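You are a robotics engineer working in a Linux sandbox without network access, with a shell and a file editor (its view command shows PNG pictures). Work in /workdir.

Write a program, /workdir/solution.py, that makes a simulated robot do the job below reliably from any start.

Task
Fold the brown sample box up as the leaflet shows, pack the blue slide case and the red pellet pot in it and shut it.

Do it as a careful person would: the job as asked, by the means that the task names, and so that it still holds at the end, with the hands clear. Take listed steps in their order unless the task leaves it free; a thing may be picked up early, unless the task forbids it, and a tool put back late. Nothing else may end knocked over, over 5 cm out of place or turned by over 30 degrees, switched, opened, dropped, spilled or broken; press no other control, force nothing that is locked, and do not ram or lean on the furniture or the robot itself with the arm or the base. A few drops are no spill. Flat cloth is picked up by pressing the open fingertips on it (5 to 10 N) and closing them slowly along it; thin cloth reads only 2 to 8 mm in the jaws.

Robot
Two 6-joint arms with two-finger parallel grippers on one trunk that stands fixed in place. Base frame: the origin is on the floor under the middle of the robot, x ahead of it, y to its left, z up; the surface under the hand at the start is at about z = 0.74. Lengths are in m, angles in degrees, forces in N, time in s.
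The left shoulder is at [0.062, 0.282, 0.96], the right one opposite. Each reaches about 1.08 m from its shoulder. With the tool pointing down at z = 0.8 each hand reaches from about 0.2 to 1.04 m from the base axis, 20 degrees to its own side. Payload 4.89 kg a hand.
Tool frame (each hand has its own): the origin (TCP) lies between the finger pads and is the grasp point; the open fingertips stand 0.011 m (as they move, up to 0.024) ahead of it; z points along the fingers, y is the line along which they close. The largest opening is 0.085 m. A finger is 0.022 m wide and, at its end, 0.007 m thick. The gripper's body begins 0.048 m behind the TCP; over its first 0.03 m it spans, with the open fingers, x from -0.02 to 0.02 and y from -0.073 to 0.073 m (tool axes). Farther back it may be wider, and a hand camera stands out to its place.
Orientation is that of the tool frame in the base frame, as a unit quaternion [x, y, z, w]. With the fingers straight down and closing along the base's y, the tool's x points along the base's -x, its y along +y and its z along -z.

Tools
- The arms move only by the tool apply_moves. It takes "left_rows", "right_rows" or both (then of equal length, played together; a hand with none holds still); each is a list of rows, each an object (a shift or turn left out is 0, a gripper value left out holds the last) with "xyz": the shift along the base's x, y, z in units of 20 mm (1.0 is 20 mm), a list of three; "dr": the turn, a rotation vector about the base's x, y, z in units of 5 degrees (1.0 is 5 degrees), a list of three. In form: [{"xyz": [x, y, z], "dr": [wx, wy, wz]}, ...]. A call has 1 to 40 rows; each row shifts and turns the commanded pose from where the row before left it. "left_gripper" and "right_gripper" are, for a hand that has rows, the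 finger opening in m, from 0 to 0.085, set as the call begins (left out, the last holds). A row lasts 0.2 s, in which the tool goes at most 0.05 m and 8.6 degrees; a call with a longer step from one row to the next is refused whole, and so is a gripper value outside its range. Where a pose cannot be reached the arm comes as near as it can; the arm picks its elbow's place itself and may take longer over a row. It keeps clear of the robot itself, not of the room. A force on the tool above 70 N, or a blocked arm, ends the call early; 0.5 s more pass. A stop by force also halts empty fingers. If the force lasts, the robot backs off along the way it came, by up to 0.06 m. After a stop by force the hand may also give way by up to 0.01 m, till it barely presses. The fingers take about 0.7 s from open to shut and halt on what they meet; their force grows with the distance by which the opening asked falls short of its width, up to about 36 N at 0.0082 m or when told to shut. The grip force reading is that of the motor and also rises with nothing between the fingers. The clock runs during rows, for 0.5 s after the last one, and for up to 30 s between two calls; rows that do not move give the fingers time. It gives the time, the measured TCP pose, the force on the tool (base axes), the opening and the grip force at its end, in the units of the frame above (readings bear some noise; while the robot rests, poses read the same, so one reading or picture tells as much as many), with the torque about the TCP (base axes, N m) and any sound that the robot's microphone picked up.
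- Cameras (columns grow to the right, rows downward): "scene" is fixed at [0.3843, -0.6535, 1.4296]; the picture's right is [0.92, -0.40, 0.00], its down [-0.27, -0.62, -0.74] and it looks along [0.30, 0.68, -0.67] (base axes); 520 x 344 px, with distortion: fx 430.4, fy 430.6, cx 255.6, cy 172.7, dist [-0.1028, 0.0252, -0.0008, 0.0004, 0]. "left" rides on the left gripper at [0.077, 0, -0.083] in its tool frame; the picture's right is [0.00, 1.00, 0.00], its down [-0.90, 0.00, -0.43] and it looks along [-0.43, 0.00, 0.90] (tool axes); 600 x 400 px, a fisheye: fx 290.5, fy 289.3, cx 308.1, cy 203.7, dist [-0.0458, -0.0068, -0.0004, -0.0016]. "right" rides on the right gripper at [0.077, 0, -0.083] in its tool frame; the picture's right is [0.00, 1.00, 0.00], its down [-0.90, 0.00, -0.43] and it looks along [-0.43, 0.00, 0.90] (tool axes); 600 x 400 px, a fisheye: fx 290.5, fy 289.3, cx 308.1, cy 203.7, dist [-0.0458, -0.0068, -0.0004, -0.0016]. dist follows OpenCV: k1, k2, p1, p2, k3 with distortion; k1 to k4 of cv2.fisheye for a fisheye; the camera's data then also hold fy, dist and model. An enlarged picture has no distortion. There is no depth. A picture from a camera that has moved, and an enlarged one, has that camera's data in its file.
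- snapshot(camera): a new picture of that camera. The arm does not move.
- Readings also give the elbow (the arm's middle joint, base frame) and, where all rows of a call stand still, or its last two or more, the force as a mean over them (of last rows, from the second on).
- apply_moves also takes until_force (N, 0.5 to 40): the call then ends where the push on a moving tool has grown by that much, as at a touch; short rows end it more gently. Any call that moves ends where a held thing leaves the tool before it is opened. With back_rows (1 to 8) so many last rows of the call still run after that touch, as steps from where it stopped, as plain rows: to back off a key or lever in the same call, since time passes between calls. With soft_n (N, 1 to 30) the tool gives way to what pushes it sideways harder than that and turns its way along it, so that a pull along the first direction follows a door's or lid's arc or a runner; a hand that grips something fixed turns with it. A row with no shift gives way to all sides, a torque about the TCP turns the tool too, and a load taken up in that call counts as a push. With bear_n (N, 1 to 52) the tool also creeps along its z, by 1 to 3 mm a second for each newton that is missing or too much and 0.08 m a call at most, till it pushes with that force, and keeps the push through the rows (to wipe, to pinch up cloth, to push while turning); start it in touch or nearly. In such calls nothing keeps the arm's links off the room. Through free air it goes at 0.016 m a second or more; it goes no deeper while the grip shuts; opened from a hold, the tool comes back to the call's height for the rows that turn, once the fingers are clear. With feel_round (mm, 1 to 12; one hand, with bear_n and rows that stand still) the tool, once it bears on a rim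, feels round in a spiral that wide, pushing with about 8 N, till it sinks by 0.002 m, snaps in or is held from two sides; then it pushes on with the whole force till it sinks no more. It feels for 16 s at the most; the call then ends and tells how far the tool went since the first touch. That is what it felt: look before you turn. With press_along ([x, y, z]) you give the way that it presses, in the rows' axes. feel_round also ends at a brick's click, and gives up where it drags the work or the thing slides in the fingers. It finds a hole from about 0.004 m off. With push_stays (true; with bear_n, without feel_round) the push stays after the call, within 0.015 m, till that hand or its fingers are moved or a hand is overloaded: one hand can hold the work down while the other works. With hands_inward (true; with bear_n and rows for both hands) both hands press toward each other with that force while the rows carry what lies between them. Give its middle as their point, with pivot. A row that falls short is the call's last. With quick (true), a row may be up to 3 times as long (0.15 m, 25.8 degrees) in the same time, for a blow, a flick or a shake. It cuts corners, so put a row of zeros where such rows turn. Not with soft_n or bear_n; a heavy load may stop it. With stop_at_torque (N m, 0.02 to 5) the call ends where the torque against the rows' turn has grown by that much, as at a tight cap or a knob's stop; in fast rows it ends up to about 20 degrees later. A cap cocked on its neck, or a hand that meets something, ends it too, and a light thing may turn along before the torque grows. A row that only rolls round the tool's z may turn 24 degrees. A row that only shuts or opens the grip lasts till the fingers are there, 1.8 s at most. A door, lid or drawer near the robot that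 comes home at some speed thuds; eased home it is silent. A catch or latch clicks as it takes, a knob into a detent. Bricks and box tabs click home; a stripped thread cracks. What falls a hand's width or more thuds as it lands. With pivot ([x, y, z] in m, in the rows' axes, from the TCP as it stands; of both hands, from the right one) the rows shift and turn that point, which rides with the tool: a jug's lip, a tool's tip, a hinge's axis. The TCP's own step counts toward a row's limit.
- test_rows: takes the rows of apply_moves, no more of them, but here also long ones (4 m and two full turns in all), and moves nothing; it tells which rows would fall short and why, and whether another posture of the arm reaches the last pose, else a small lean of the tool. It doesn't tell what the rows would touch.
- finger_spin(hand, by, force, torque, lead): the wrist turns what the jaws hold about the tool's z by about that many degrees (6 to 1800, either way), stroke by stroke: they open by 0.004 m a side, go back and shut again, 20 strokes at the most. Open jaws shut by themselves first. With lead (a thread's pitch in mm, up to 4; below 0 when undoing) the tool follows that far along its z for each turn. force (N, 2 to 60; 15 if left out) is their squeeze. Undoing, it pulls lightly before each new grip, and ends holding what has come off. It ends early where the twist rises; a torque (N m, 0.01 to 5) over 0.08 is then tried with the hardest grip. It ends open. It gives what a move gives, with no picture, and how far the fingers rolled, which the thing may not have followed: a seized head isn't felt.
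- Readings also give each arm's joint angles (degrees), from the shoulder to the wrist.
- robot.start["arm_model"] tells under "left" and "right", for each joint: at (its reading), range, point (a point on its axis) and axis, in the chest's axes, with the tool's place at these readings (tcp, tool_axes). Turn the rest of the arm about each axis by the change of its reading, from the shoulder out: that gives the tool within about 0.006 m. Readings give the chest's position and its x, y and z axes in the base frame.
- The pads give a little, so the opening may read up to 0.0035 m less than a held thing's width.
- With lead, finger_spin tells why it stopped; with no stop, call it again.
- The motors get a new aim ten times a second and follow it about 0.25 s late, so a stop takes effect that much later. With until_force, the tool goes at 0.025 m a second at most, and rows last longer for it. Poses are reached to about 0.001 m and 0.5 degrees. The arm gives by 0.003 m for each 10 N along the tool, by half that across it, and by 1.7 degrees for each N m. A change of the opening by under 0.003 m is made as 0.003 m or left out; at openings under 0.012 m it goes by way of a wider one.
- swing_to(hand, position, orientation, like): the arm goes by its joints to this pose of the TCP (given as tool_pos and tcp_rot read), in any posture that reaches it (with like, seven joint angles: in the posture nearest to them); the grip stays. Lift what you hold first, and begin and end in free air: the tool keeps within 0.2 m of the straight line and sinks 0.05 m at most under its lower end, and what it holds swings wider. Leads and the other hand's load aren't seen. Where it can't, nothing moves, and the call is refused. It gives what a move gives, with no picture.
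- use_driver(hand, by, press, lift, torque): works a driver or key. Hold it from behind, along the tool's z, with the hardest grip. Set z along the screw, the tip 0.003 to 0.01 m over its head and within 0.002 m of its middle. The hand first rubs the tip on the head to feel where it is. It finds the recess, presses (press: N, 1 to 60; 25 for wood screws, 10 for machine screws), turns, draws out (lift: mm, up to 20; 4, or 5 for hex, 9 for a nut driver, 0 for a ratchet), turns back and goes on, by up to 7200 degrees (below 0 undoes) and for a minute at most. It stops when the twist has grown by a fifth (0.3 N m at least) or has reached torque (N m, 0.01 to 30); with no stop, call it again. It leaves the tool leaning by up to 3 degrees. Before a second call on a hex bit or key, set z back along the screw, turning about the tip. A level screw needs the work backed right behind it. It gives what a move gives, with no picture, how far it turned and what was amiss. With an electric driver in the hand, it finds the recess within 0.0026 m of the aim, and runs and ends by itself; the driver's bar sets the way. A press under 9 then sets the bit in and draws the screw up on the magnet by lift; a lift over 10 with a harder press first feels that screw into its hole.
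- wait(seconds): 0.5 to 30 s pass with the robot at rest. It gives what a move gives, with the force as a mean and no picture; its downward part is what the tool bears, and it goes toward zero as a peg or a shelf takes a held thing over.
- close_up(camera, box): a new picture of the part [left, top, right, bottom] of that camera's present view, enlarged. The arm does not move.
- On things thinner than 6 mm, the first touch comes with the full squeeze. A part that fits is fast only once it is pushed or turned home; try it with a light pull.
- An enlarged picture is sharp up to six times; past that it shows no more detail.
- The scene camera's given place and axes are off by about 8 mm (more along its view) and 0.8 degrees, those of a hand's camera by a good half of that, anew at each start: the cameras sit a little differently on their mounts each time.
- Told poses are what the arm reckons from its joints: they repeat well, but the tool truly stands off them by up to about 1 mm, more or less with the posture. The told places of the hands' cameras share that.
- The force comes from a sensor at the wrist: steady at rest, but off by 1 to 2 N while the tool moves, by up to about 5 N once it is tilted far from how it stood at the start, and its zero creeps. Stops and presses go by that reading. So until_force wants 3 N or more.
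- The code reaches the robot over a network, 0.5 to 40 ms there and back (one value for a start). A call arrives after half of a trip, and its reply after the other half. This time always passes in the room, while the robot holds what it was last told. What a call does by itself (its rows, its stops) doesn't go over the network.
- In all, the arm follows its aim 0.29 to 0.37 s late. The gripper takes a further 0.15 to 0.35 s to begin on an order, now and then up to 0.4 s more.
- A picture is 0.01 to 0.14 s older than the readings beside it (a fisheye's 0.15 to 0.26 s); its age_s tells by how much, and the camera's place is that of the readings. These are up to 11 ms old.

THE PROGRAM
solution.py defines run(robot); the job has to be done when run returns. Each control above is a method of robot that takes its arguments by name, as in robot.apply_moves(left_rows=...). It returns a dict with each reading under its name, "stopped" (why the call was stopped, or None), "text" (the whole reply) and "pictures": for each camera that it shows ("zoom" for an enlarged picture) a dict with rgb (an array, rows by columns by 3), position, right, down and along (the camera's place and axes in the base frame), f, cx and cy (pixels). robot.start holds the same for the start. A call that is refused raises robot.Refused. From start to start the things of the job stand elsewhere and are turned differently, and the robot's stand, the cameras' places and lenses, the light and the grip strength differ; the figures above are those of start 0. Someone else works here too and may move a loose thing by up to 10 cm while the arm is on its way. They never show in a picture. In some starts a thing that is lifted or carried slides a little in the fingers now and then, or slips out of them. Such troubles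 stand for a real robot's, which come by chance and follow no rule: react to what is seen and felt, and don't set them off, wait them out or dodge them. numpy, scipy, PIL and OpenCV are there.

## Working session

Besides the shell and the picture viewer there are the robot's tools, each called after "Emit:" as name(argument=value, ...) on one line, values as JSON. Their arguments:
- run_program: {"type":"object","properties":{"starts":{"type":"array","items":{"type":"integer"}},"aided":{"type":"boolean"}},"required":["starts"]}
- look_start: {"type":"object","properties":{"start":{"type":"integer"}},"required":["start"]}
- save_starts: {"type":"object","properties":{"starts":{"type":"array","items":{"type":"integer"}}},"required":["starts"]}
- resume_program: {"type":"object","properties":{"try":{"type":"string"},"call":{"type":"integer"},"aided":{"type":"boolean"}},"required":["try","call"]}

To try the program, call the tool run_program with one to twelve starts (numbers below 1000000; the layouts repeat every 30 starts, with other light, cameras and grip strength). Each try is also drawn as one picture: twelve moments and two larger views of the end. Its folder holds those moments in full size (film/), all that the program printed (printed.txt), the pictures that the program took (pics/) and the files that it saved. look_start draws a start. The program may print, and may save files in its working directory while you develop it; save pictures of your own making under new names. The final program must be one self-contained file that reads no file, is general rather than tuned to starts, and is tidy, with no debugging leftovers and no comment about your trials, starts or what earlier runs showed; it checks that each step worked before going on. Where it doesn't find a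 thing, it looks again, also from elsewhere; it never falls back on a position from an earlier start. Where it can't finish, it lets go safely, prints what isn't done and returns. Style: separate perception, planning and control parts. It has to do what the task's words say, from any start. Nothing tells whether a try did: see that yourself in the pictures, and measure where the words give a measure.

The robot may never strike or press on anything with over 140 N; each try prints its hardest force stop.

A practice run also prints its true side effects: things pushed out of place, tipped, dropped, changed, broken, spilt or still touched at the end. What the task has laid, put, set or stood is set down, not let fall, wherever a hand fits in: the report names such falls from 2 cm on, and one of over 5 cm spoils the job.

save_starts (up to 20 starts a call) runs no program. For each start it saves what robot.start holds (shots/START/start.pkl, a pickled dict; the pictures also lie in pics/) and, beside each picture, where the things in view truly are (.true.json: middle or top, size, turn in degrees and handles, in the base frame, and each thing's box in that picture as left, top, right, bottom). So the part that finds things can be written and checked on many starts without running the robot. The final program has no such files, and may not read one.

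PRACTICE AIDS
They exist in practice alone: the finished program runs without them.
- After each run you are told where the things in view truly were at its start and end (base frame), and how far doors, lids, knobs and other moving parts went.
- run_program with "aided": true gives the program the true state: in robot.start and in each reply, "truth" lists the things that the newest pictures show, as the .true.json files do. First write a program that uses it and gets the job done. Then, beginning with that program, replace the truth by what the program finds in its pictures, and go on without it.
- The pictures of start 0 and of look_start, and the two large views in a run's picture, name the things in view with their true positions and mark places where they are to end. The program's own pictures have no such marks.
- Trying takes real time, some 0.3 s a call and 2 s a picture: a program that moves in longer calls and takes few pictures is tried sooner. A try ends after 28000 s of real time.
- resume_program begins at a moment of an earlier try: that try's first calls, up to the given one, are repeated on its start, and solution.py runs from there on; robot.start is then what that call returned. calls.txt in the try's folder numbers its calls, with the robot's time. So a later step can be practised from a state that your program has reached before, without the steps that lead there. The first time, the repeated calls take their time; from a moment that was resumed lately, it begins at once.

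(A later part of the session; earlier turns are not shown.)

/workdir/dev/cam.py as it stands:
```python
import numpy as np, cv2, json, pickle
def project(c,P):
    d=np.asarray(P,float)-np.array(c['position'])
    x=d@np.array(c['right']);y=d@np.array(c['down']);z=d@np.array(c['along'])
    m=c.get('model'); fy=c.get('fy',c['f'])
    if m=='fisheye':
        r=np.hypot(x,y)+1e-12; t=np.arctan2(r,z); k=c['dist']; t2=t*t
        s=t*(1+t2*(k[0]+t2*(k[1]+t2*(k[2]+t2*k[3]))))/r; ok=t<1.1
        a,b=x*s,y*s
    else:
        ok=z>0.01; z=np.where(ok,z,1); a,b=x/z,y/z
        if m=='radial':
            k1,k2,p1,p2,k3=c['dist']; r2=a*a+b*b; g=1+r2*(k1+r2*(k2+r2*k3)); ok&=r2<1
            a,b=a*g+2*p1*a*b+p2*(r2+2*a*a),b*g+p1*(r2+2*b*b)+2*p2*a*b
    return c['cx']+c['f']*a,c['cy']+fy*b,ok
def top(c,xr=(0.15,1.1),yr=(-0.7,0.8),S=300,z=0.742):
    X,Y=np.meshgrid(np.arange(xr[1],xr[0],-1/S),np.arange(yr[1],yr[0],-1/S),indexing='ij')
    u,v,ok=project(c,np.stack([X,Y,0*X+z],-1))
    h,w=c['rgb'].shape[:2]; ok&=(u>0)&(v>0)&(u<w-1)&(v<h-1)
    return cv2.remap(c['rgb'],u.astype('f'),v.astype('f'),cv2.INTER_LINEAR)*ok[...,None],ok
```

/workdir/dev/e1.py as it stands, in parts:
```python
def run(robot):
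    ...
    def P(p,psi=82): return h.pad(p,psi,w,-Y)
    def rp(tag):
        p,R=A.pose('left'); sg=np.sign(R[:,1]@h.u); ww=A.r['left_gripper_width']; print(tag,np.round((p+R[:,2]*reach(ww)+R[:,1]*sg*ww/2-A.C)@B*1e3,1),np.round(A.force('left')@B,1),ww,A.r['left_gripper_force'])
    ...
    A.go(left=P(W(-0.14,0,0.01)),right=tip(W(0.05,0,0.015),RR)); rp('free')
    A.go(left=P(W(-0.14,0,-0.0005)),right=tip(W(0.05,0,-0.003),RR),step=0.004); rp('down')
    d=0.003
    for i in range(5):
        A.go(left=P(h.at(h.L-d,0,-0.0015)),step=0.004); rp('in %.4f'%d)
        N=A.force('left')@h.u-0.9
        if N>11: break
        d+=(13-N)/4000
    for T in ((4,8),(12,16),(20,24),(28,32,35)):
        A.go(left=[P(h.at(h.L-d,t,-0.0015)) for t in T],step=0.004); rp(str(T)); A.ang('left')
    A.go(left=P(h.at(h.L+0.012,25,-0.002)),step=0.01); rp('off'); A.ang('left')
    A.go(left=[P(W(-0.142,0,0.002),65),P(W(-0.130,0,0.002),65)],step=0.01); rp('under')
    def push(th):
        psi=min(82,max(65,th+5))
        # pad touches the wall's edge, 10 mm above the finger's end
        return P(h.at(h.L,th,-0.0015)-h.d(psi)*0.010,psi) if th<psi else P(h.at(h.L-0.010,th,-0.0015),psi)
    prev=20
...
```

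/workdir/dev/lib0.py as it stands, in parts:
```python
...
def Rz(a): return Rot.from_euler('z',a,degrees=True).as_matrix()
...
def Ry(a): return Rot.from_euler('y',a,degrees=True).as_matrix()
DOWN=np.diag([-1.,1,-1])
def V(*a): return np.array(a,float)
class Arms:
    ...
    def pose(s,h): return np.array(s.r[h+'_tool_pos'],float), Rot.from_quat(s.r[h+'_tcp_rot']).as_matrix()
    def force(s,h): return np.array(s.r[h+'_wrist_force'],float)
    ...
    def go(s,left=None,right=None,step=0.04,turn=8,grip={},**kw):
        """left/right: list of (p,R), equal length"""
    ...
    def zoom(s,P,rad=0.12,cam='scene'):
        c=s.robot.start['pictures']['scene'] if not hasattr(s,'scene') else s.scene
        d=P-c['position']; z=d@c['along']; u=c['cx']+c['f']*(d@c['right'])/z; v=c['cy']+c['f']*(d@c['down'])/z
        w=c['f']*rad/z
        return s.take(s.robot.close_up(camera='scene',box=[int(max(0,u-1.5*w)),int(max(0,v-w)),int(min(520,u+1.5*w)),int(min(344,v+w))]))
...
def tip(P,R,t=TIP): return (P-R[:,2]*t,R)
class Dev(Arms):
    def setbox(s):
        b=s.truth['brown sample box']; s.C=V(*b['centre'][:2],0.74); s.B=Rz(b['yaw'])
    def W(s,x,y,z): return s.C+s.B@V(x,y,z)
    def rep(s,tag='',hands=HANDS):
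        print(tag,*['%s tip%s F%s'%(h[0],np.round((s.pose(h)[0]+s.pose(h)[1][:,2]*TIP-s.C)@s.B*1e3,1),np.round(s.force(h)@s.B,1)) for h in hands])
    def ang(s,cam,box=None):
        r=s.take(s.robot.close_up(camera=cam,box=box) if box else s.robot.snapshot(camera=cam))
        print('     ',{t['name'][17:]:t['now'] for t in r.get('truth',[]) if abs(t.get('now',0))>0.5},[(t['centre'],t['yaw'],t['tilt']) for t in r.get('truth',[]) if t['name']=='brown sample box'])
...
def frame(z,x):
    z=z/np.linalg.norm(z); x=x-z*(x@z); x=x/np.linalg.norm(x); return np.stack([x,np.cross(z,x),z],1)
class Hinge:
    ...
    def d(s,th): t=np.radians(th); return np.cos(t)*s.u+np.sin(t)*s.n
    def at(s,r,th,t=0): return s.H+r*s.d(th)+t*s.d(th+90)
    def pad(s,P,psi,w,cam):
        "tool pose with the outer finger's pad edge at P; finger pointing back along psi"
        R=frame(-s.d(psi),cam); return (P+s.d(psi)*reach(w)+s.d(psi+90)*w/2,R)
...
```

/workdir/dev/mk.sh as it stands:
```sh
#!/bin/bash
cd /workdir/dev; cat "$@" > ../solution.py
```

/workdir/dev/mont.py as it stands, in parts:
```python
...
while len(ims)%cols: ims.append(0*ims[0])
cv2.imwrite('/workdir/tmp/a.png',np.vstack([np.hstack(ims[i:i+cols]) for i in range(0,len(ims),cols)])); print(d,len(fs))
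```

Emit:
run_program(starts=[1], aided=true)

```text
start 1: the program ran to its end; ended at 80 s after 53 calls; force stops 0; side effects: sample box is still touched; sample box left side is still touched; picture: runs/011_start1/film.png
truly, at the start (base frame, m): brown sample box middle [0.472, 0.139, 0.741], turned -105.0 degrees; blue slide case middle [0.569, -0.28, 0.753], turned -143.0 degrees; brown sample box inside top [0.473, 0.139, 0.743], turned -105.0 degrees; red pellet pot middle [0.528, -0.217, 0.753], turned -157.0 degrees; grey sample tray middle [0.548, -0.247, 0.744], turned -147.0 degrees; brown sample box left back ear middle [0.584, 0.225, 0.741], turned to 0.0 degrees (shut 90.0, open 0.0); brown sample box left side middle [0.501, 0.247, 0.741], turned to 0.0 degrees (shut 90.0, open 0.0); brown sample box left lid wing middle [0.664, 0.193, 0.741], turned to 0.0 degrees (shut 90.0, open 0.0); yellow lens cloth middle [0.63, -0.482, 0.762], its own corners [[0.596, -0.401, 0.741], [0.587, -0.474, 0.758], [0.646, -0.615, 0.741], [0.599, -0.498, 0.768]], 18% lying open; brown sample box back wall middle [0.556, 0.116, 0.741], turned to -0.0 degrees (shut 90.0, open 0.0); brown sample box lid middle [0.635, 0.095, 0.741], turned to -0.0 degrees (shut 90.0, open 0.0); brown sample box left front ear middle [0.415, 0.27, 0.741], turned to -0.0 degrees (shut 90.0, open 0.0); brown sample box front wall middle [0.387, 0.162, 0.741], turned to -0.0 degrees (shut 90.0, open 0.0); brown sample box lid flap middle [0.71, 0.075, 0.741], turned to 0.0 degrees (shut 90.0, open 0.0); brown sample box wall top middle [0.364, 0.168, 0.741], turned to -0.0 degrees (shut 90.0, open 0.0); brown sample box right back ear middle [0.526, 0.009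, 0.741], turned to 0.0 degrees (shut 90.0, open 0.0)
truly, at the end (base frame, m): brown sample box middle [0.472, 0.139, 0.741], turned -105.0 degrees; blue slide case middle [0.569, -0.28, 0.753], turned -143.0 degrees; brown sample box inside top [0.474, 0.139, 0.743], turned -105.0 degrees; red pellet pot middle [0.528, -0.217, 0.753], turned -157.0 degrees; brown sample box left side middle [0.495, 0.224, 0.762], turned to 98.6 degrees (shut 90.0, open 0.0); brown sample box right side middle [0.443, 0.031, 0.741], turned to 0.0 degrees (shut 90.0, open 0.0); brown sample box left back ear middle [0.579, 0.202, 0.762], turned to 0.0 degrees (shut 90.0, open 0.0); brown sample box left front ear middle [0.409, 0.248, 0.762], turned to 0.0 degrees (shut 90.0, open 0.0); brown sample box right back ear middle [0.527, 0.009, 0.742], turned to 0.0 degrees (shut 90.0, open 0.0); brown sample box right front ear middle [0.357, 0.054, 0.742], turned to -0.0 degrees (shut 90.0, open 0.0); brown sample box front wall middle [0.388, 0.162, 0.742], turned to 0.0 degrees (shut 90.0, open 0.0); brown sample box back wall middle [0.557, 0.116, 0.741], turned to 0.0 degrees (shut 90.0, open 0.0); brown sample box wall top middle [0.365, 0.168, 0.742], turned to -0.0 degrees (shut 90.0, open 0.0); brown sample box inner wall middle [0.342, 0.174, 0.742], turned to -0.0 degrees (shut 90.0, open 0.0); brown sample box right lid wing middle [0.612, -0.004, 0.741], turned to 0.0 degrees (shut 90.0, open 0.0); brown sample box lid middle [0.636, 0.095, 0.742], turned to -0.0 degrees (shut 90.0, open 0.0)
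truly, parts that move: brown sample box left back ear turns from 90 (shut) to 0 (open) degrees: 0 at the start, 0 to 0 on the way, 0 at the end; brown sample box left side turns from 90 (shut) to 0 (open) degrees: 0 at the start, 0 to 126.3 on the way, 98.6 at the end; brown sample box left lid wing turns from 90 (shut) to 0 (open) degrees: 0 at the start, 0 to 0 on the way, -0 at the end; brown sample box back wall turns from 90 (shut) to 0 (open) degrees: -0 at the start, -0 to -0 on the way, 0 at the end; brown sample box lid turns from 90 (shut) to 0 (open) degrees: -0 at the start, -0 to -0 on the way, -0 at the end; brown sample box left front ear turns from 90 (shut) to 0 (open) degrees: -0 at the start, -0 to -0 on the way, 0 at the end; brown sample box front wall turns from 90 (shut) to 0 (open) degrees: -0 at the start, -0 to -0 on the way, 0 at the end; brown sample box lid flap turns from 90 (shut) to 0 (open) degrees: 0 at the start, 0 to 0 on the way, 0 at the end
 13.1} [([0.472, 0.139, 0.741], -105.0, 0)]
(20, 24) [-128.6    0.6   14.8] [-11.1  -0.2  -1.6] 0.0564 5.5
      {'left side': 20.1} [([0.472, 0.139, 0.741], -105.0, 0)]
(28, 32, 35) [-125.3    0.6   22. ] [-10.1  -0.1   0.2] 0.0564 5.5
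      {'left side': 31.0} [([0.472, 0.139, 0.741], -105.0, 0)]
off [-140.9   -0.3   22.8] [0.1 0.2 0.4] 0.0552 0.1
      {'left side': 9.7} [([0.472, 0.139, 0.741], -105.0, 0)]
under [-130.     0.2    2.7] [-1.7  1.1 -0.7] 0.0552 0.1
push 45 [-121.3    0.2   22. ] [-9.8  0.6  0.5] 0.0564 4.5
      {'left side': 39.3} [([0.472, 0.139, 0.741], -105.0, 0)]
back [-127.5    0.3    2.4] [-1.9  0.3  0.8] 0.0552 0.0
      {'left side': 16.7} [([0.472, 0.139, 0.741], -105.0, 0)]
push 60 [-110.3   -0.    27.9] [-6.2 -0.  -1.9] 0.056 2.0
      {'left side': 58.4} [([0.472, 0.139, 0.741], -105.0, 0)]
back [-123.8    0.    12.2] [-1.9  0.7 -0.2] 0.0552 0.7
      {'left side': 29.4} [([0.472, 0.139, 0.741], -105.0, 0)]
push 90 [-94.2   0.2  33.6] [-4.4  1.2 -0.5] 0.0556 1.7
      {'left side': 86.9} [([0.472, 0.139, 0.741], -105.0, 0)]
back [-109.4    0.8   28.3] [-2.   1.1 -1.3] 0.0556 0.5
      {'left side': 60.0} [([0.472, 0.139, 0.741], -105.0, 0)]
push 90 [-93.7   0.1  33.4] [-5.4  0.8 -1. ] 0.0556 1.6
      {'left side': 87.7} [([0.472, 0.139, 0.741], -105.0, 0)]
back [-109.7    0.5   28. ] [-2.2  1.1 -1.8] 0.0556 0.9
      {'left side': 59.7} [([0.472, 0.139, 0.741], -105.0, 0)]
push 105 [-86.1   0.1  33.1] [-5.  -1.   0.5] 0.0556 2.1
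      {'left side': 101.1} [([0.472, 0.139, 0.741], -105.0, 0)]
back [-102.1   -0.1   31.3] [-1.6  0.4 -1.5] 0.0556 0.0
      {'left side': 74.5} [([0.472, 0.139, 0.741], -105.0, 0)]
push 105 [-85.7   0.1  32.5] [-4.2 -0.4  0.4] 0.0556 2.8
      {'left side': 101.8} [([0.472, 0.139, 0.741], -105.0, 0)]
waited [-85.5   0.2  32.5] [-3.5 -0.4  0.1] 0.0556 1.4
back [-101.8    0.6   30.9] [-1.4  0.7 -1.3] 0.0556 0.3
      {'left side': 75.3} [([0.472, 0.139, 0.741], -105.0, 0)]
push 115 [-80.2   0.5  31.1] [-5.2 -0.2 -1.9] 0.0556 2.0
      {'left side': 111.9} [([0.472, 0.139, 0.741], -105.0, 0)]
back [-95.6   0.1  33. ] [-1.5  0.3 -0.6] 0.0556 0.4
      {'left side': 85.3} [([0.472, 0.139, 0.741], -105.0, 0)]
push 130 [-73.3   0.2  27.5] [-3.  -0.5  2.6] 0.0556 0.7
      {'left side': 126.3} [([0.472, 0.139, 0.741], -105.0, 0)]
back [-88.1   0.3  32.8] [-1.1  0.  -0.2] 0.0556 0.6
      {'left side': 98.8} [([0.472, 0.139, 0.741], -105.0, 0)]
      {'left side': 98.6} [([0.472, 0.139, 0.741], -105.0, 0)]
```

```bash
cd /workdir; python3 - <<'EOF'
s=open('dev/e1.py').read()
i=s.index("    for T in ((4,8)")
s=s[:i]+"""    A.go(left=[P(h.at(h.L-d,t,-0.0015)) for t in range(5,46,5)],step=0.004); rp('45'); A.ang('left')
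    A.go(left=P(h.at(h.L+0.012,25,-0.002)),step=0.01); rp('off'); A.ang('left')
    A.go(left=[P(W(-0.142,0,0.002),65),P(W(-0.132,0,0.002),65)],step=0.01); rp('under')
    def push(th):
        psi=min(82,max(65,th+5))
        return P(h.at(h.L,th,-0.0015)-h.d(psi)*0.010,psi) if th<psi else P(h.at(h.L-0.010,th,-0.0015),psi)
    prev=20
    for th,wait in ((60,0),(90,0),(90,0),(90,0),(90,30),(110,0),(120,0),(130,0),(140,0)):
        A.go(left=[push(t) for t in np.linspace(prev,th,8)],step=0.006); rp('push %d'%th); A.ang('left')
        if wait: robot.wait(seconds=wait); A.go(left=A.cmd['left']); rp('waited')
        prev=max(20,th-55)
        A.go(left=[push(t) for t in np.linspace(th,prev,6)],step=0.006); rp('back'); A.ang('left')
    robot.wait(seconds=30); A.ang('left')
"""
open('dev/e1.py','w').write(s)
EOF
dev/mk.sh lib0.py e1.py
```

```text
(no output)
```

Emit:
run_program(starts=[1], aided=true)

```text
start 1: the program ran to its end; ended at 127 s after 51 calls; force stops 0; side effects: sample box is still touched; sample box left side is still touched; picture: runs/012_start1/film.png
truly, at the start (base frame, m): brown sample box middle [0.472, 0.139, 0.741], turned -105.0 degrees; blue slide case middle [0.569, -0.28, 0.753], turned -143.0 degrees; brown sample box inside top [0.473, 0.139, 0.743], turned -105.0 degrees; red pellet pot middle [0.528, -0.217, 0.753], turned -157.0 degrees; grey sample tray middle [0.548, -0.247, 0.744], turned -147.0 degrees; brown sample box left back ear middle [0.584, 0.225, 0.741], turned to 0.0 degrees (shut 90.0, open 0.0); brown sample box left side middle [0.501, 0.247, 0.741], turned to 0.0 degrees (shut 90.0, open 0.0); brown sample box left lid wing middle [0.664, 0.193, 0.741], turned to 0.0 degrees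 (shut 90.0, open 0.0); yellow lens cloth middle [0.63, -0.482, 0.762], its own corners [[0.596, -0.401, 0.741], [0.587, -0.474, 0.758], [0.646, -0.615, 0.741], [0.599, -0.498, 0.768]], 18% lying open; brown sample box back wall middle [0.556, 0.116, 0.741], turned to -0.0 degrees (shut 90.0, open 0.0); brown sample box lid middle [0.635, 0.095, 0.741], turned to -0.0 degrees (shut 90.0, open 0.0); brown sample box left front ear middle [0.415, 0.27, 0.741], turned to -0.0 degrees (shut 90.0, open 0.0); brown sample box front wall middle [0.387, 0.162, 0.741], turned to -0.0 degrees (shut 90.0, open 0.0); brown sample box lid flap middle [0.71, 0.075, 0.741], turned to 0.0 degrees (shut 90.0, open 0.0); brown sample box wall top middle [0.364, 0.168, 0.741], turned to -0.0 degrees (shut 90.0, open 0.0); brown sample box right back ear middle [0.526, 0.009, 0.741], turned to 0.0 degrees (shut 90.0, open 0.0)
truly, at the end (base frame, m): brown sample box middle [0.473, 0.139, 0.741], turned -105.0 degrees; blue slide case middle [0.569, -0.28, 0.753], turned -143.0 degrees; brown sample box inside top [0.474, 0.139, 0.743], turned -105.0 degrees; red pellet pot middle [0.528, -0.217, 0.753], turned -157.0 degrees; brown sample box left side middle [0.497, 0.229, 0.762], turned to 85.5 degrees (shut 90.0, open 0.0); brown sample box right side middle [0.444, 0.031, 0.742], turned to 0.0 degrees (shut 90.0, open 0.0); brown sample box left front ear middle [0.411, 0.253, 0.762], turned to -1.3 degrees (shut 90.0, open 0.0); brown sample box left back ear middle [0.581, 0.207, 0.762], turned to -1.3 degrees (shut 90.0, open 0.0); brown sample box right back ear middle [0.527, 0.009, 0.742], turned to 0.0 degrees (shut 90.0, open 0.0); brown sample box right front ear middle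 [0.358, 0.054, 0.742], turned to -0.0 degrees (shut 90.0, open 0.0); brown sample box front wall middle [0.389, 0.162, 0.742], turned to 0.0 degrees (shut 90.0, open 0.0); brown sample box back wall middle [0.557, 0.117, 0.741], turned to 0.0 degrees (shut 90.0, open 0.0); brown sample box wall top middle [0.365, 0.168, 0.742], turned to -0.0 degrees (shut 90.0, open 0.0); brown sample box inner wall middle [0.343, 0.174, 0.742], turned to -0.0 degrees (shut 90.0, open 0.0); brown sample box right lid wing middle [0.612, -0.004, 0.741], turned to 0.0 degrees (shut 90.0, open 0.0); brown sample box lid middle [0.636, 0.095, 0.742], turned to -0.0 degrees (shut 90.0, open 0.0)
truly, parts that move: brown sample box left back ear turns from 90 (shut) to 0 (open) degrees: 0 at the start, -1.3 to 0 on the way, -1.3 at the end; brown sample box left side turns from 90 (shut) to 0 (open) degrees: 0 at the start, 0 to 134.8 on the way, 85.5 at the end; brown sample box left lid wing turns from 90 (shut) to 0 (open) degrees: 0 at the start, 0 to 0 on the way, -0 at the end; brown sample box back wall turns from 90 (shut) to 0 (open) degrees: -0 at the start, -0 to -0 on the way, 0 at the end; brown sample box lid turns from 90 (shut) to 0 (open) degrees: -0 at the start, -0 to -0 on the way, -0 at the end; brown sample box left front ear turns from 90 (shut) to 0 (open) degrees: -0 at the start, -1.3 to -0 on the way, -1.3 at the end; brown sample box front wall turns from 90 (shut) to 0 (open) degrees: -0 at the start, -0 to -0 on the way, 0 at the end; brown sample box lid flap turns from 90 (shut) to 0 (open) degrees: 0 at the start, 0 to 0 on the way, 0 at the end
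([0.472, 0.139, 0.741], -105.0, 0)]
under [-132.5    0.     2.7] [-1.6  0.6 -1.2] 0.0552 0.1
push 60 [-111.8    0.    28.4] [-6.6 -0.1 -0.5] 0.056 2.6
      {'left side': 57.2} [([0.472, 0.139, 0.741], -105.0, 0)]
back [-126.7    0.1    5.7] [-1.6 -0.   0. ] 0.0552 0.1
      {'left side': 26.3} [([0.472, 0.139, 0.741], -105.0, 0)]
push 90 [-94.1  -0.2  33.9] [-4.7 -0.3 -0.7] 0.0556 2.1
      {'left side': 87.6} [([0.472, 0.139, 0.741], -105.0, 0)]
back [-122.2   -0.1   15.7] [-1.   0.5 -0.9] 0.0552 0.0
      {'left side': 42.8} [([0.472, 0.139, 0.741], -105.0, 0)]
push 90 [-93.9   0.2  33.7] [-4.9  0.5 -0.6] 0.0556 2.0
      {'left side': 87.8} [([0.472, 0.139, 0.741], -105.0, 0)]
back [-121.1   -0.1   15.6] [-1.1  0.3  0. ] 0.0552 0.1
      {'left side': 45.2} [([0.472, 0.139, 0.741], -105.0, 0)]
push 90 [-94.   -0.1  33.7] [-4.  -0.6 -1. ] 0.0556 2.1
      {'left side': 88.6} [([0.472, 0.139, 0.741], -105.0, 0)]
back [-122.    -0.4   16.3] [-2.4  0.6 -0.4] 0.0552 0.1
      {'left side': 47.0} [([0.472, 0.139, 0.741], -105.0, 0)]
push 90 [-93.6  -0.2  34. ] [-3.8 -0.5 -1. ] 0.0556 1.6
      {'left side': 88.8} [([0.472, 0.139, 0.741], -105.0, 0)]
waited [-93.7   0.1  34.1] [-4.   0.4 -1.2] 0.0556 1.3
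back [-121.6   -0.7   16.5] [-1.1  0.4 -0.7] 0.0552 0.2
      {'left side': 51.5} [([0.473, 0.139, 0.741], -105.0, 0)]
push 110 [-83.   -0.5  32.7] [-4.6  0.  -1.9] 0.0556 1.3
      {'left side': 106.9} [([0.473, 0.139, 0.741], -105.0, 0)]
back [-112.     0.1   26.5] [-0.8  0.7 -1.2] 0.0552 0.0
      {'left side': 56.2} [([0.473, 0.139, 0.741], -105.0, 0)]
push 120 [-77.6  -0.6  31. ] [-4.4 -0.1  0.3] 0.0556 1.9
      {'left side': 116.3} [([0.473, 0.139, 0.741], -105.0, 0)]
back [-106.7   -0.1   29.4] [-1.1 -0.1 -1.1] 0.0552 0.4
      {'left side': 65.5} [([0.473, 0.139, 0.741], -105.0, 0)]
push 130 [-73.   -0.6  26.9] [-4.2 -1.3  1.3] 0.0556 1.8
      {'left side': 127.5} [([0.473, 0.139, 0.741], -105.0, 0)]
back [-101.3   -0.2   31.6] [-1.8  0.5 -0.1] 0.0552 0.3
      {'left side': 75.8} [([0.473, 0.139, 0.741], -105.0, 0)]
push 140 [-69.4  -0.1  25.2] [-5.2 -1.2  3.1] 0.056 2.2
      {'left side': 134.8, 'left back ear': -0.8, 'left front ear': -0.8} [([0.473, 0.139, 0.741], -105.0, 0)]
back [-95.9  -0.3  33.2] [-0.6  0.3 -1.4] 0.0552 0.6
      {'left side': 85.6, 'left front ear': -1.3, 'left back ear': -1.3} [([0.473, 0.139, 0.741], -105.0, 0)]
      {'left side': 85.5, 'left front ear': -1.3, 'left back ear': -1.3} [([0.473, 0.139, 0.741], -105.0, 0)]
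```

```bash
cd /workdir; head -14 $(ls -d runs/* | tail -1)/printed.txt
```

```text
box [0.4715 0.139  0.74  ] -105.03202609244374
free [-140.2   -0.2   10.2] [-0.9  0.3 -0.2] 0.0552 0.1
down [-140.5   -0.1    0.9] [ 0.1 -1.6  3.8] 0.0556 0.2
in 0.0030 [-132.1   -0.2    1. ] [-5.5 -1.9  1.5] 0.056 2.9
in 0.0051 [-131.8   -0.1    1.4] [-10.    0.4  -1. ] 0.0564 4.4
in 0.0061 [-131.7    0.3    1.1] [-13.1  -0.4  -0.4] 0.0568 6.6
45 [-121.3    0.3   27.5] [-9.6 -0.6  1.9] 0.0564 5.0
      {'left side': 40.7} [([0.472, 0.139, 0.741], -105.0, 0)]
off [-140.9   -0.    22.7] [-0.4  0.1  0. ] 0.0552 0.0
      {'left side': 15.5} [([0.472, 0.139, 0.741], -105.0, 0)]
under [-132.5    0.     2.7] [-1.6  0.6 -1.2] 0.0552 0.1
push 60 [-111.8    0.    28.4] [-6.6 -0.1 -0.5] 0.056 2.6
      {'left side': 57.2} [([0.472, 0.139, 0.741], -105.0, 0)]
back [-126.7    0.1    5.7] [-1.6 -0.   0. ] 0.0552 0.1
```

```bash
cd /workdir; cat >> dev/lib0.py <<'EOF'
def prelift(A,hand,h,cam,top=45,w=0.055,N0=12):
    P=lambda p: h.pad(p,82,w,cam)
    g=lambda p,**k: A.go(**{hand:p},**k)
    g([P(h.at(h.L+0.008,0,0.06)),P(h.at(h.L+0.008,0,0.008))],grip={hand:w}); F0=A.force(hand)
    d=0.005
    g([P(h.at(h.L+0.008,0,-0.0015))],step=0.005)
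    for i in range(5):
        g(P(h.at(h.L-d,0,-0.0015)),step=0.004)
        N=(A.force(hand)-F0)@h.u; print('N',d,N)
        if N>N0-1.5: break
        d+=(N0-N)/3500
    g([P(h.at(h.L-d,t,-0.0015)) for t in range(5,top+1,5)],step=0.004)
    g(P(h.at(h.L+0.016,top-15,-0.002)),step=0.01)
def pushpose(h,th,cam,psi=None,r=None):
    "closed fingers, outer face; rounded end radius 3.5"
    psi=psi or min(100,max(65,th+5)); R=frame(-h.d(psi),cam); r=r or h.L-0.009
    if th<psi: P=h.at(h.L,th,-0.0015)-h.d(psi)*0.010-h.d(psi+90)*0.007
    else: P=h.at(r,th,-0.0015-0.0035)-h.d(psi)*0.0035-h.d(psi+90)*0.0035
    if (P-h.H)@h.n<0.001: P=P+h.n*(0.001-(P-h.H)@h.n)
    return tip(P,R)
EOF
cat > dev/e1.py <<'EOF'
def run(robot):
    A=Dev(robot); A.setbox(); W=A.W; B=A.B
    X,Y,Z=B.T
    RR=B@Ry(25)@Rz(180)@DOWN
    for h,hold in ((Hinge(W(-0.087,0.178,0.0015),-X,Z,0.033),(0.06,0.17)),(Hinge(W(-0.0915,0,0.0015),-X,Z,0.0415),(0.06,0))):
        A.go(left=h.pad(h.at(h.L+0.008,0,0.08),82,0.055,-Y),right=tip(W(*hold,0.08),RR),grip={'left':0.055,'right':0})
        A.go(right=tip(W(*hold,0.015),RR))
        A.go(right=tip(W(*hold,-0.003),RR),step=0.004)
        prelift(A,'left',h,-Y); A.ang('left')
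        A.go(left=[pushpose(Hinge(h.H,h.u,h.n,h.L+0.015),20,-Y)],grip={'left':0},step=0.005)
        prev=20
        for th in (90,135,150,165,178):
            A.go(left=[pushpose(h,t,-Y) for t in np.linspace(prev,th,12)],step=0.006); A.rep('push %d'%th,['left']); A.ang('left')
            prev=th*0.35
            A.go(left=[pushpose(h,t,-Y) for t in np.linspace(th,prev,10)],step=0.01); A.rep('back %d'%prev,['left']); A.ang('left')
        A.go(left=h.pad(h.at(h.L+0.02,0,0.08),82,0.055,-Y),right=tip(W(*hold,0.08),RR))
EOF
dev/mk.sh lib0.py e1.py
```

```text
(no output)
```

Emit:
run_program(starts=[1], aided=true)

```text
start 1: the program ran to its end; ended at 110 s after 67 calls; force stops 0; side effects: none; picture: runs/013_start1/film.png
truly, at the start (base frame, m): brown sample box middle [0.472, 0.139, 0.741], turned -105.0 degrees; blue slide case middle [0.569, -0.28, 0.753], turned -143.0 degrees; brown sample box inside top [0.473, 0.139, 0.743], turned -105.0 degrees; red pellet pot middle [0.528, -0.217, 0.753], turned -157.0 degrees; grey sample tray middle [0.548, -0.247, 0.744], turned -147.0 degrees; brown sample box left back ear middle [0.584, 0.225, 0.741], turned to 0.0 degrees (shut 90.0, open 0.0); brown sample box left side middle [0.501, 0.247, 0.741], turned to 0.0 degrees (shut 90.0, open 0.0); brown sample box left lid wing middle [0.664, 0.193, 0.741], turned to 0.0 degrees (shut 90.0, open 0.0); yellow lens cloth middle [0.63, -0.482, 0.762], its own corners [[0.596, -0.401, 0.741], [0.587, -0.474, 0.758], [0.646, -0.615, 0.741], [0.599, -0.498, 0.768]], 18% lying open; brown sample box back wall middle [0.556, 0.116, 0.741], turned to -0.0 degrees (shut 90.0, open 0.0); brown sample box lid middle [0.635, 0.095, 0.741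], turned to -0.0 degrees (shut 90.0, open 0.0); brown sample box left front ear middle [0.415, 0.27, 0.741], turned to -0.0 degrees (shut 90.0, open 0.0); brown sample box front wall middle [0.387, 0.162, 0.741], turned to -0.0 degrees (shut 90.0, open 0.0); brown sample box lid flap middle [0.71, 0.075, 0.741], turned to 0.0 degrees (shut 90.0, open 0.0); brown sample box wall top middle [0.364, 0.168, 0.741], turned to -0.0 degrees (shut 90.0, open 0.0); brown sample box right back ear middle [0.526, 0.009, 0.741], turned to 0.0 degrees (shut 90.0, open 0.0)
truly, at the end (base frame, m): brown sample box middle [0.472, 0.139, 0.742], turned -105.0 degrees; blue slide case middle [0.569, -0.28, 0.753], turned -143.0 degrees; brown sample box inside top [0.474, 0.139, 0.743], turned -105.0 degrees; red pellet pot middle [0.528, -0.217, 0.753], turned -157.0 degrees; brown sample box left side middle [0.501, 0.247, 0.742], turned to -0.0 degrees (shut 90.0, open 0.0); brown sample box right side middle [0.443, 0.031, 0.742], turned to 0.5 degrees (shut 90.0, open 0.0); brown sample box left back ear middle [0.585, 0.225, 0.742], turned to 0.0 degrees (shut 90.0, open 0.0); brown sample box left front ear middle [0.415, 0.27, 0.742], turned to 0.0 degrees (shut 90.0, open 0.0); brown sample box right back ear middle [0.527, 0.009, 0.742], turned to 0.0 degrees (shut 90.0, open 0.0); brown sample box right front ear middle [0.357, 0.054, 0.742], turned to -0.0 degrees (shut 90.0, open 0.0); brown sample box front wall middle [0.388, 0.162, 0.742], turned to 0.0 degrees (shut 90.0, open 0.0); brown sample box back wall middle [0.556, 0.116, 0.742], turned to -0.0 degrees (shut 90.0, open 0.0); brown sample box wall top middle [0.365, 0.168, 0.742], turned to -0.0 degrees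 (shut 90.0, open 0.0); brown sample box inner wall middle [0.342, 0.174, 0.742], turned to -0.0 degrees (shut 90.0, open 0.0); brown sample box left lid wing middle [0.661, 0.179, 0.757], turned to 88.8 degrees (shut 90.0, open 0.0); brown sample box right lid wing middle [0.612, -0.004, 0.742], turned to 0.6 degrees (shut 90.0, open 0.0)
truly, parts that move: brown sample box left back ear turns from 90 (shut) to 0 (open) degrees: 0 at the start, 0 to 0 on the way, 0 at the end; brown sample box left side turns from 90 (shut) to 0 (open) degrees: 0 at the start, 0 to 0 on the way, -0 at the end; brown sample box left lid wing turns from 90 (shut) to 0 (open) degrees: 0 at the start, 0 to 172 on the way, 88.8 at the end; brown sample box back wall turns from 90 (shut) to 0 (open) degrees: -0 at the start, -0.1 to -0 on the way, -0 at the end; brown sample box lid turns from 90 (shut) to 0 (open) degrees: -0 at the start, -0 to 0.1 on the way, 0 at the end; brown sample box left front ear turns from 90 (shut) to 0 (open) degrees: -0 at the start, -0 to -0 on the way, 0 at the end; brown sample box front wall turns from 90 (shut) to 0 (open) degrees: -0 at the start, -0 to -0 on the way, 0 at the end; brown sample box lid flap turns from 90 (shut) to 0 (open) degrees: 0 at the start, 0 to 0.1 on the way, 0.1 at the end
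 142.2, 'right lid wing': 0.6} [([0.472, 0.139, 0.742], -105.0, 0)]
back 52 l tip[-111.5  178.6   19.5] F[-4.7  0.7  5.4]
      {'left lid wing': 58.6, 'right lid wing': 0.6} [([0.472, 0.139, 0.742], -105.0, 0)]
push 165 l tip[-69.7 178.6  13.8] F[-0.3  0.   3.7]
      {'left lid wing': 155.3, 'right lid wing': 0.6} [([0.472, 0.139, 0.742], -105.0, 0)]
back 57 l tip[-108.5  178.4   19.1] F[-1.6  0.3 -0.5]
      {'left lid wing': 80.3, 'right lid wing': 0.6} [([0.472, 0.139, 0.742], -105.0, 0)]
push 178 l tip[-67.7 177.8   6.9] F[-3.5 -0.8  3.6]
      {'left lid wing': 172.0, 'right lid wing': 0.6} [([0.472, 0.139, 0.742], -105.0, 0)]
back 62 l tip[-106.1  177.6   19.2] F[-0.9 -0.  -0.2]
      {'left lid wing': 88.9, 'right lid wing': 0.6} [([0.472, 0.139, 0.742], -105.0, 0)]
N 0.005 2.1506541044917418
N 0.007814098827288073 2.1059477877757904
N 0.010640970887923562 3.2345096121914123
N 0.01314539671301173 2.8222613179794442
N 0.0157676077650176 3.7621064317628568
      {'right lid wing': 0.6, 'left lid wing': 88.8} [([0.472, 0.139, 0.741], -105.0, 0)]
push 90 l tip[-101.5    0.5   34.4] F[-0.3 -0.2  0.2]
      {'right lid wing': 0.6, 'left lid wing': 88.8} [([0.472, 0.139, 0.741], -105.0, 0)]
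back 31 l tip[-130.5    0.1   11.4] F[-1.2  0.1 -0.1]
      {'right lid wing': 0.6, 'left lid wing': 88.8} [([0.472, 0.139, 0.741], -105.0, 0)]
push 135 l tip[-76.6  -0.3  25.8] F[ 0.1 -0.6  0.3]
      {'left lid wing': 88.8, 'right lid wing': 0.6} [([0.472, 0.139, 0.741], -105.0, 0)]
back 47 l tip[-123.2    0.3   20. ] F[-2.2  0.5  0. ]
      {'right lid wing': 0.6, 'left lid wing': 88.8} [([0.472, 0.139, 0.741], -105.0, 0)]
push 150 l tip[-69.9  -0.2  20.5] F[-1.1 -0.4  0.3]
      {'left lid wing': 88.8, 'right lid wing': 0.6} [([0.472, 0.139, 0.741], -105.0, 0)]
back 52 l tip[-120.3   -0.3   23.4] F[-1.1  0.7 -0.3]
      {'right lid wing': 0.6, 'left lid wing': 88.8} [([0.472, 0.139, 0.741], -105.0, 0)]
push 165 l tip[-66.1  -0.3  13.8] F[-0.3 -0.3  0.3]
      {'left lid wing': 88.8, 'right lid wing': 0.6} [([0.472, 0.139, 0.741], -105.0, 0)]
back 57 l tip[-117.4   -0.2   26. ] F[-0.8 -0.   0. ]
      {'right lid wing': 0.6, 'left lid wing': 88.8} [([0.472, 0.139, 0.741], -105.0, 0)]
push 178 l tip[-63.3  -0.5   6.5] F[-0.1 -1.7 -0.2]
      {'left lid wing': 88.8, 'right lid wing': 0.6} [([0.472, 0.139, 0.741], -105.0, 0)]
back 62 l tip[-114.8   -0.1   27.9] F[-1.2  0.6 -1.3]
      {'right lid wing': 0.6, 'left lid wing': 88.8} [([0.472, 0.139, 0.741], -105.0, 0)]
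```

```bash
cd /workdir; head -22 $(ls -d runs/* | tail -1)/printed.txt
```

```text
box [0.4715 0.139  0.74  ] -105.03202609244374
N 0.005 9.875188636298848
N 0.005607088961057472 11.156639835650703
      {'right lid wing': 0.6, 'left lid wing': 14.2} [([0.472, 0.139, 0.742], -105.0, 0)]
push 90 l tip[-96.7 178.   29.6] F[-5.  -1.2  5.5]
      {'left lid wing': 85.3, 'right lid wing': 0.6} [([0.472, 0.139, 0.742], -105.0, 0)]
back 31 l tip[-120.4  178.3   10. ] F[-9.2  0.4  5.1]
      {'left lid wing': 28.2, 'right lid wing': 0.6} [([0.472, 0.139, 0.742], -105.0, 0)]
push 135 l tip[-76.2 178.1  24.2] F[ 2.1 -1.7  8.2]
      {'left lid wing': 128.4, 'right lid wing': 0.6} [([0.472, 0.139, 0.742], -105.0, 0)]
back 47 l tip[-114.1  178.5   17.9] F[-6.2 -1.8  6.9]
      {'left lid wing': 50.0, 'right lid wing': 0.6} [([0.472, 0.139, 0.742], -105.0, 0)]
push 150 l tip[-72.4 178.5  19.1] F[ 0.8 -1.   6.2]
      {'left lid wing': 142.2, 'right lid wing': 0.6} [([0.472, 0.139, 0.742], -105.0, 0)]
back 52 l tip[-111.5  178.6   19.5] F[-4.7  0.7  5.4]
      {'left lid wing': 58.6, 'right lid wing': 0.6} [([0.472, 0.139, 0.742], -105.0, 0)]
push 165 l tip[-69.7 178.6  13.8] F[-0.3  0.   3.7]
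      {'left lid wing': 155.3, 'right lid wing': 0.6} [([0.472, 0.139, 0.742], -105.0, 0)]
back 57 l tip[-108.5  178.4   19.1] F[-1.6  0.3 -0.5]
      {'left lid wing': 80.3, 'right lid wing': 0.6} [([0.472, 0.139, 0.742], -105.0, 0)]
push 178 l tip[-67.7 177.8   6.9] F[-3.5 -0.8  3.6]
      {'left lid wing': 172.0, 'right lid wing': 0.6} [([0.472, 0.139, 0.742], -105.0, 0)]
```

```bash
cd /workdir; cat > dev/e1.py <<'EOF'
def run(robot):
    A=Dev(robot); A.setbox()
    c=robot.start['pictures']['scene']; print(c['position'],c['along'])
    P=V(0.42,-0.40,0.95); d=P-c['position']; d/=np.linalg.norm(d)
    z=V(0,0,-1); z=z-d*(z@d)
    import pickle; out=[]
    for x,w in ((d,0),(d,0.055),(d,0.085),(np.cross(d,z),0)):
        R=frame(z,x)
        A.go(right=[(P,R)]*4,grip={'right':w}); A.go(right=(P,R))
        for Q,rad in ((P+R[:,2]*0.0,0.045),(P-R[:,2]*0.07,0.11)):
            r=A.zoom(Q,rad); out.append((r['pictures']['zoom'],A.pose('right'),A.r['right_gripper_width']))
    pickle.dump(out,open('g.pkl','wb'))
EOF
dev/mk.sh lib0.py e1.py
```

```text
(no output)
```

Emit:
run_program(starts=[18], aided=true)

```text
start 18: the program ran to its end; ended at 16 s after 16 calls; force stops 0; side effects: none; picture: runs/014_start18/film.png
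truly, at the start (base frame, m): brown sample box middle [0.537, 0.103, 0.741], turned -58.0 degrees; blue slide case middle [0.623, -0.249, 0.753], turned -161.0 degrees; brown sample box inside top [0.539, 0.104, 0.743], turned -58.0 degrees; red pellet pot middle [0.604, -0.177, 0.753], turned -175.0 degrees; brown sample box left back ear middle [0.552, 0.244, 0.741], turned to 0.0 degrees (shut 90.0, open 0.0); brown sample box left lid wing middle [0.629, 0.28, 0.741], turned to 0.0 degrees (shut 90.0, open 0.0); brown sample box left side middle [0.478, 0.198, 0.741], turned to 0.0 degrees (shut 90.0, open 0.0); brown sample box back wall middle [0.611, 0.149, 0.741], turned to -0.0 degrees (shut 90.0, open 0.0); brown sample box lid middle [0.681, 0.192, 0.741], turned to 0.0 degrees (shut 90.0, open 0.0); grey sample tray middle [0.613, -0.211, 0.744], turned -165.0 degrees; brown sample box left front ear middle [0.403, 0.151, 0.741], turned to -0.0 degrees (shut 90.0, open 0.0); brown sample box lid flap middle [0.747, 0.233, 0.741], turned to 0.0 degrees (shut 90.0, open 0.0); brown sample box front wall middle [0.463, 0.057, 0.741], turned to -0.0 degrees (shut 90.0, open 0.0); brown sample box right back ear middle [0.67, 0.054, 0.741], turned to 0.0 degrees (shut 90.0, open 0.0); brown sample box right lid wing middle [0.737, 0.107, 0.741], turned to 0.0 degrees (shut 90.0, open 0.0); brown sample box wall top middle [0.443, 0.044, 0.741], turned to -0.0 degrees (shut 90.0, open 0.0)
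truly, at the end (base frame, m): brown sample box middle [0.537, 0.103, 0.741], turned -58.0 degrees; blue slide case middle [0.623, -0.249, 0.753], turned -161.0 degrees; brown sample box inside top [0.539, 0.104, 0.743], turned -58.0 degrees; red pellet pot middle [0.604, -0.177, 0.753], turned -175.0 degrees; brown sample box left back ear middle [0.552, 0.244, 0.741], turned to 0.0 degrees (shut 90.0, open 0.0); brown sample box left lid wing middle [0.629, 0.28, 0.741], turned to 0.0 degrees (shut 90.0, open 0.0); brown sample box left side middle [0.478, 0.198, 0.741], turned to 0.0 degrees (shut 90.0, open 0.0); brown sample box back wall middle [0.611, 0.149, 0.741], turned to -0.0 degrees (shut 90.0, open 0.0); brown sample box lid middle [0.681, 0.192, 0.741], turned to 0.0 degrees (shut 90.0, open 0.0); brown sample box left front ear middle [0.403, 0.151, 0.741], turned to -0.0 degrees (shut 90.0, open 0.0); brown sample box lid flap middle [0.747, 0.233, 0.741], turned to 0.0 degrees (shut 90.0, open 0.0); brown sample box front wall middle [0.463, 0.057, 0.741], turned to -0.0 degrees (shut 90.0, open 0.0); grey sample tray middle [0.613, -0.211, 0.744], turned -165.0 degrees; brown sample box right back ear middle [0.67, 0.054, 0.741], turned to 0.0 degrees (shut 90.0, open 0.0); brown sample box right lid wing middle [0.737, 0.107, 0.741], turned to 0.0 degrees (shut 90.0, open 0.0); brown sample box wall top middle [0.443, 0.044, 0.741], turned to -0.0 degrees (shut 90.0, open 0.0)
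truly, parts that move: brown sample box left back ear turns from 90 (shut) to 0 (open) degrees: 0 at the start, 0 to 0 on the way, 0 at the end; brown sample box left lid wing turns from 90 (shut) to 0 (open) degrees: 0 at the start, 0 to 0 on the way, 0 at the end; brown sample box left side turns from 90 (shut) to 0 (open) degrees: 0 at the start, 0 to 0 on the way, 0 at the end; brown sample box back wall turns from 90 (shut) to 0 (open) degrees: -0 at the start, -0 to -0 on the way, -0 at the end; brown sample box lid turns from 90 (shut) to 0 (open) degrees: 0 at the start, 0 to 0 on the way, 0 at the end; brown sample box left front ear turns from 90 (shut) to 0 (open) degrees: -0 at the start, -0 to -0 on the way, -0 at the end; brown sample box lid flap turns from 90 (shut) to 0 (open) degrees: 0 at the start, 0 to 0 on the way, 0 at the end; brown sample box front wall turns from 90 (shut) to 0 (open) degrees: -0 at the start, -0 to -0 on the way, -0 at the end
box [0.5373 0.1029 0.74  ] -58.13865252698104
[ 0.2183 -0.8497  1.0437] [ 0.4723  0.864  -0.1744]
```

```bash
cd /workdir; cat > tmp/t.py <<'EOF'
import sys,glob; sys.path.insert(0,'dev')
from cam import *
out=pickle.load(open(sorted(glob.glob('runs/*/g.pkl'))[-1],'rb'))
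ims=[]
for i,(c,(p,R),w) in enumerate(out):
    if i in (3,): continue
    ax=1 if i<6 else 0
    if i%2==0: S=5000; a0,a1,b0,b1=-0.06,0.06,-0.045,0.035; g=0.01
    else: S=2400; a0,a1,b0,b1=-0.125,0.125,-0.1367,0.03; g=0.02
    Aa,Bb=np.meshgrid(a0+np.arange(600)/S,b0+np.arange(400)/S)
    u,v,ok=project(c,p+Aa[...,None]*R[:,ax]+Bb[...,None]*R[:,2])
    o=cv2.remap(c['rgb'],u.astype('f'),v.astype('f'),cv2.INTER_CUBIC)[:,:,::-1]
    o=((o/255.)**0.55*255).astype('uint8').copy()
    for a in np.arange(np.ceil(a0/g)*g,a1,g): cv2.line(o,(int((a-a0)*S),0),(int((a-a0)*S),400),(0,200,200),1); cv2.putText(o,'%d'%round(a*1e3),(int((a-a0)*S),395),0,0.4,(0,0,255))
    for b in np.arange(np.ceil(b0/g)*g,b1,g): cv2.line(o,(0,int((b-b0)*S)),(600,int((b-b0)*S)),(0,200,200),1); cv2.putText(o,'%d'%round(b*1e3),(0,int((b-b0)*S)),0,0.4,(0,0,255))
    ims.append(o)
ims=[ims[i] for i in (0,2,3,1,4,6)]
cv2.imwrite('tmp/a.png',np.vstack([np.hstack(ims[i:i+3]) for i in range(0,6,3)]))
EOF
python3 tmp/t.py
```

```text
(no output)
```

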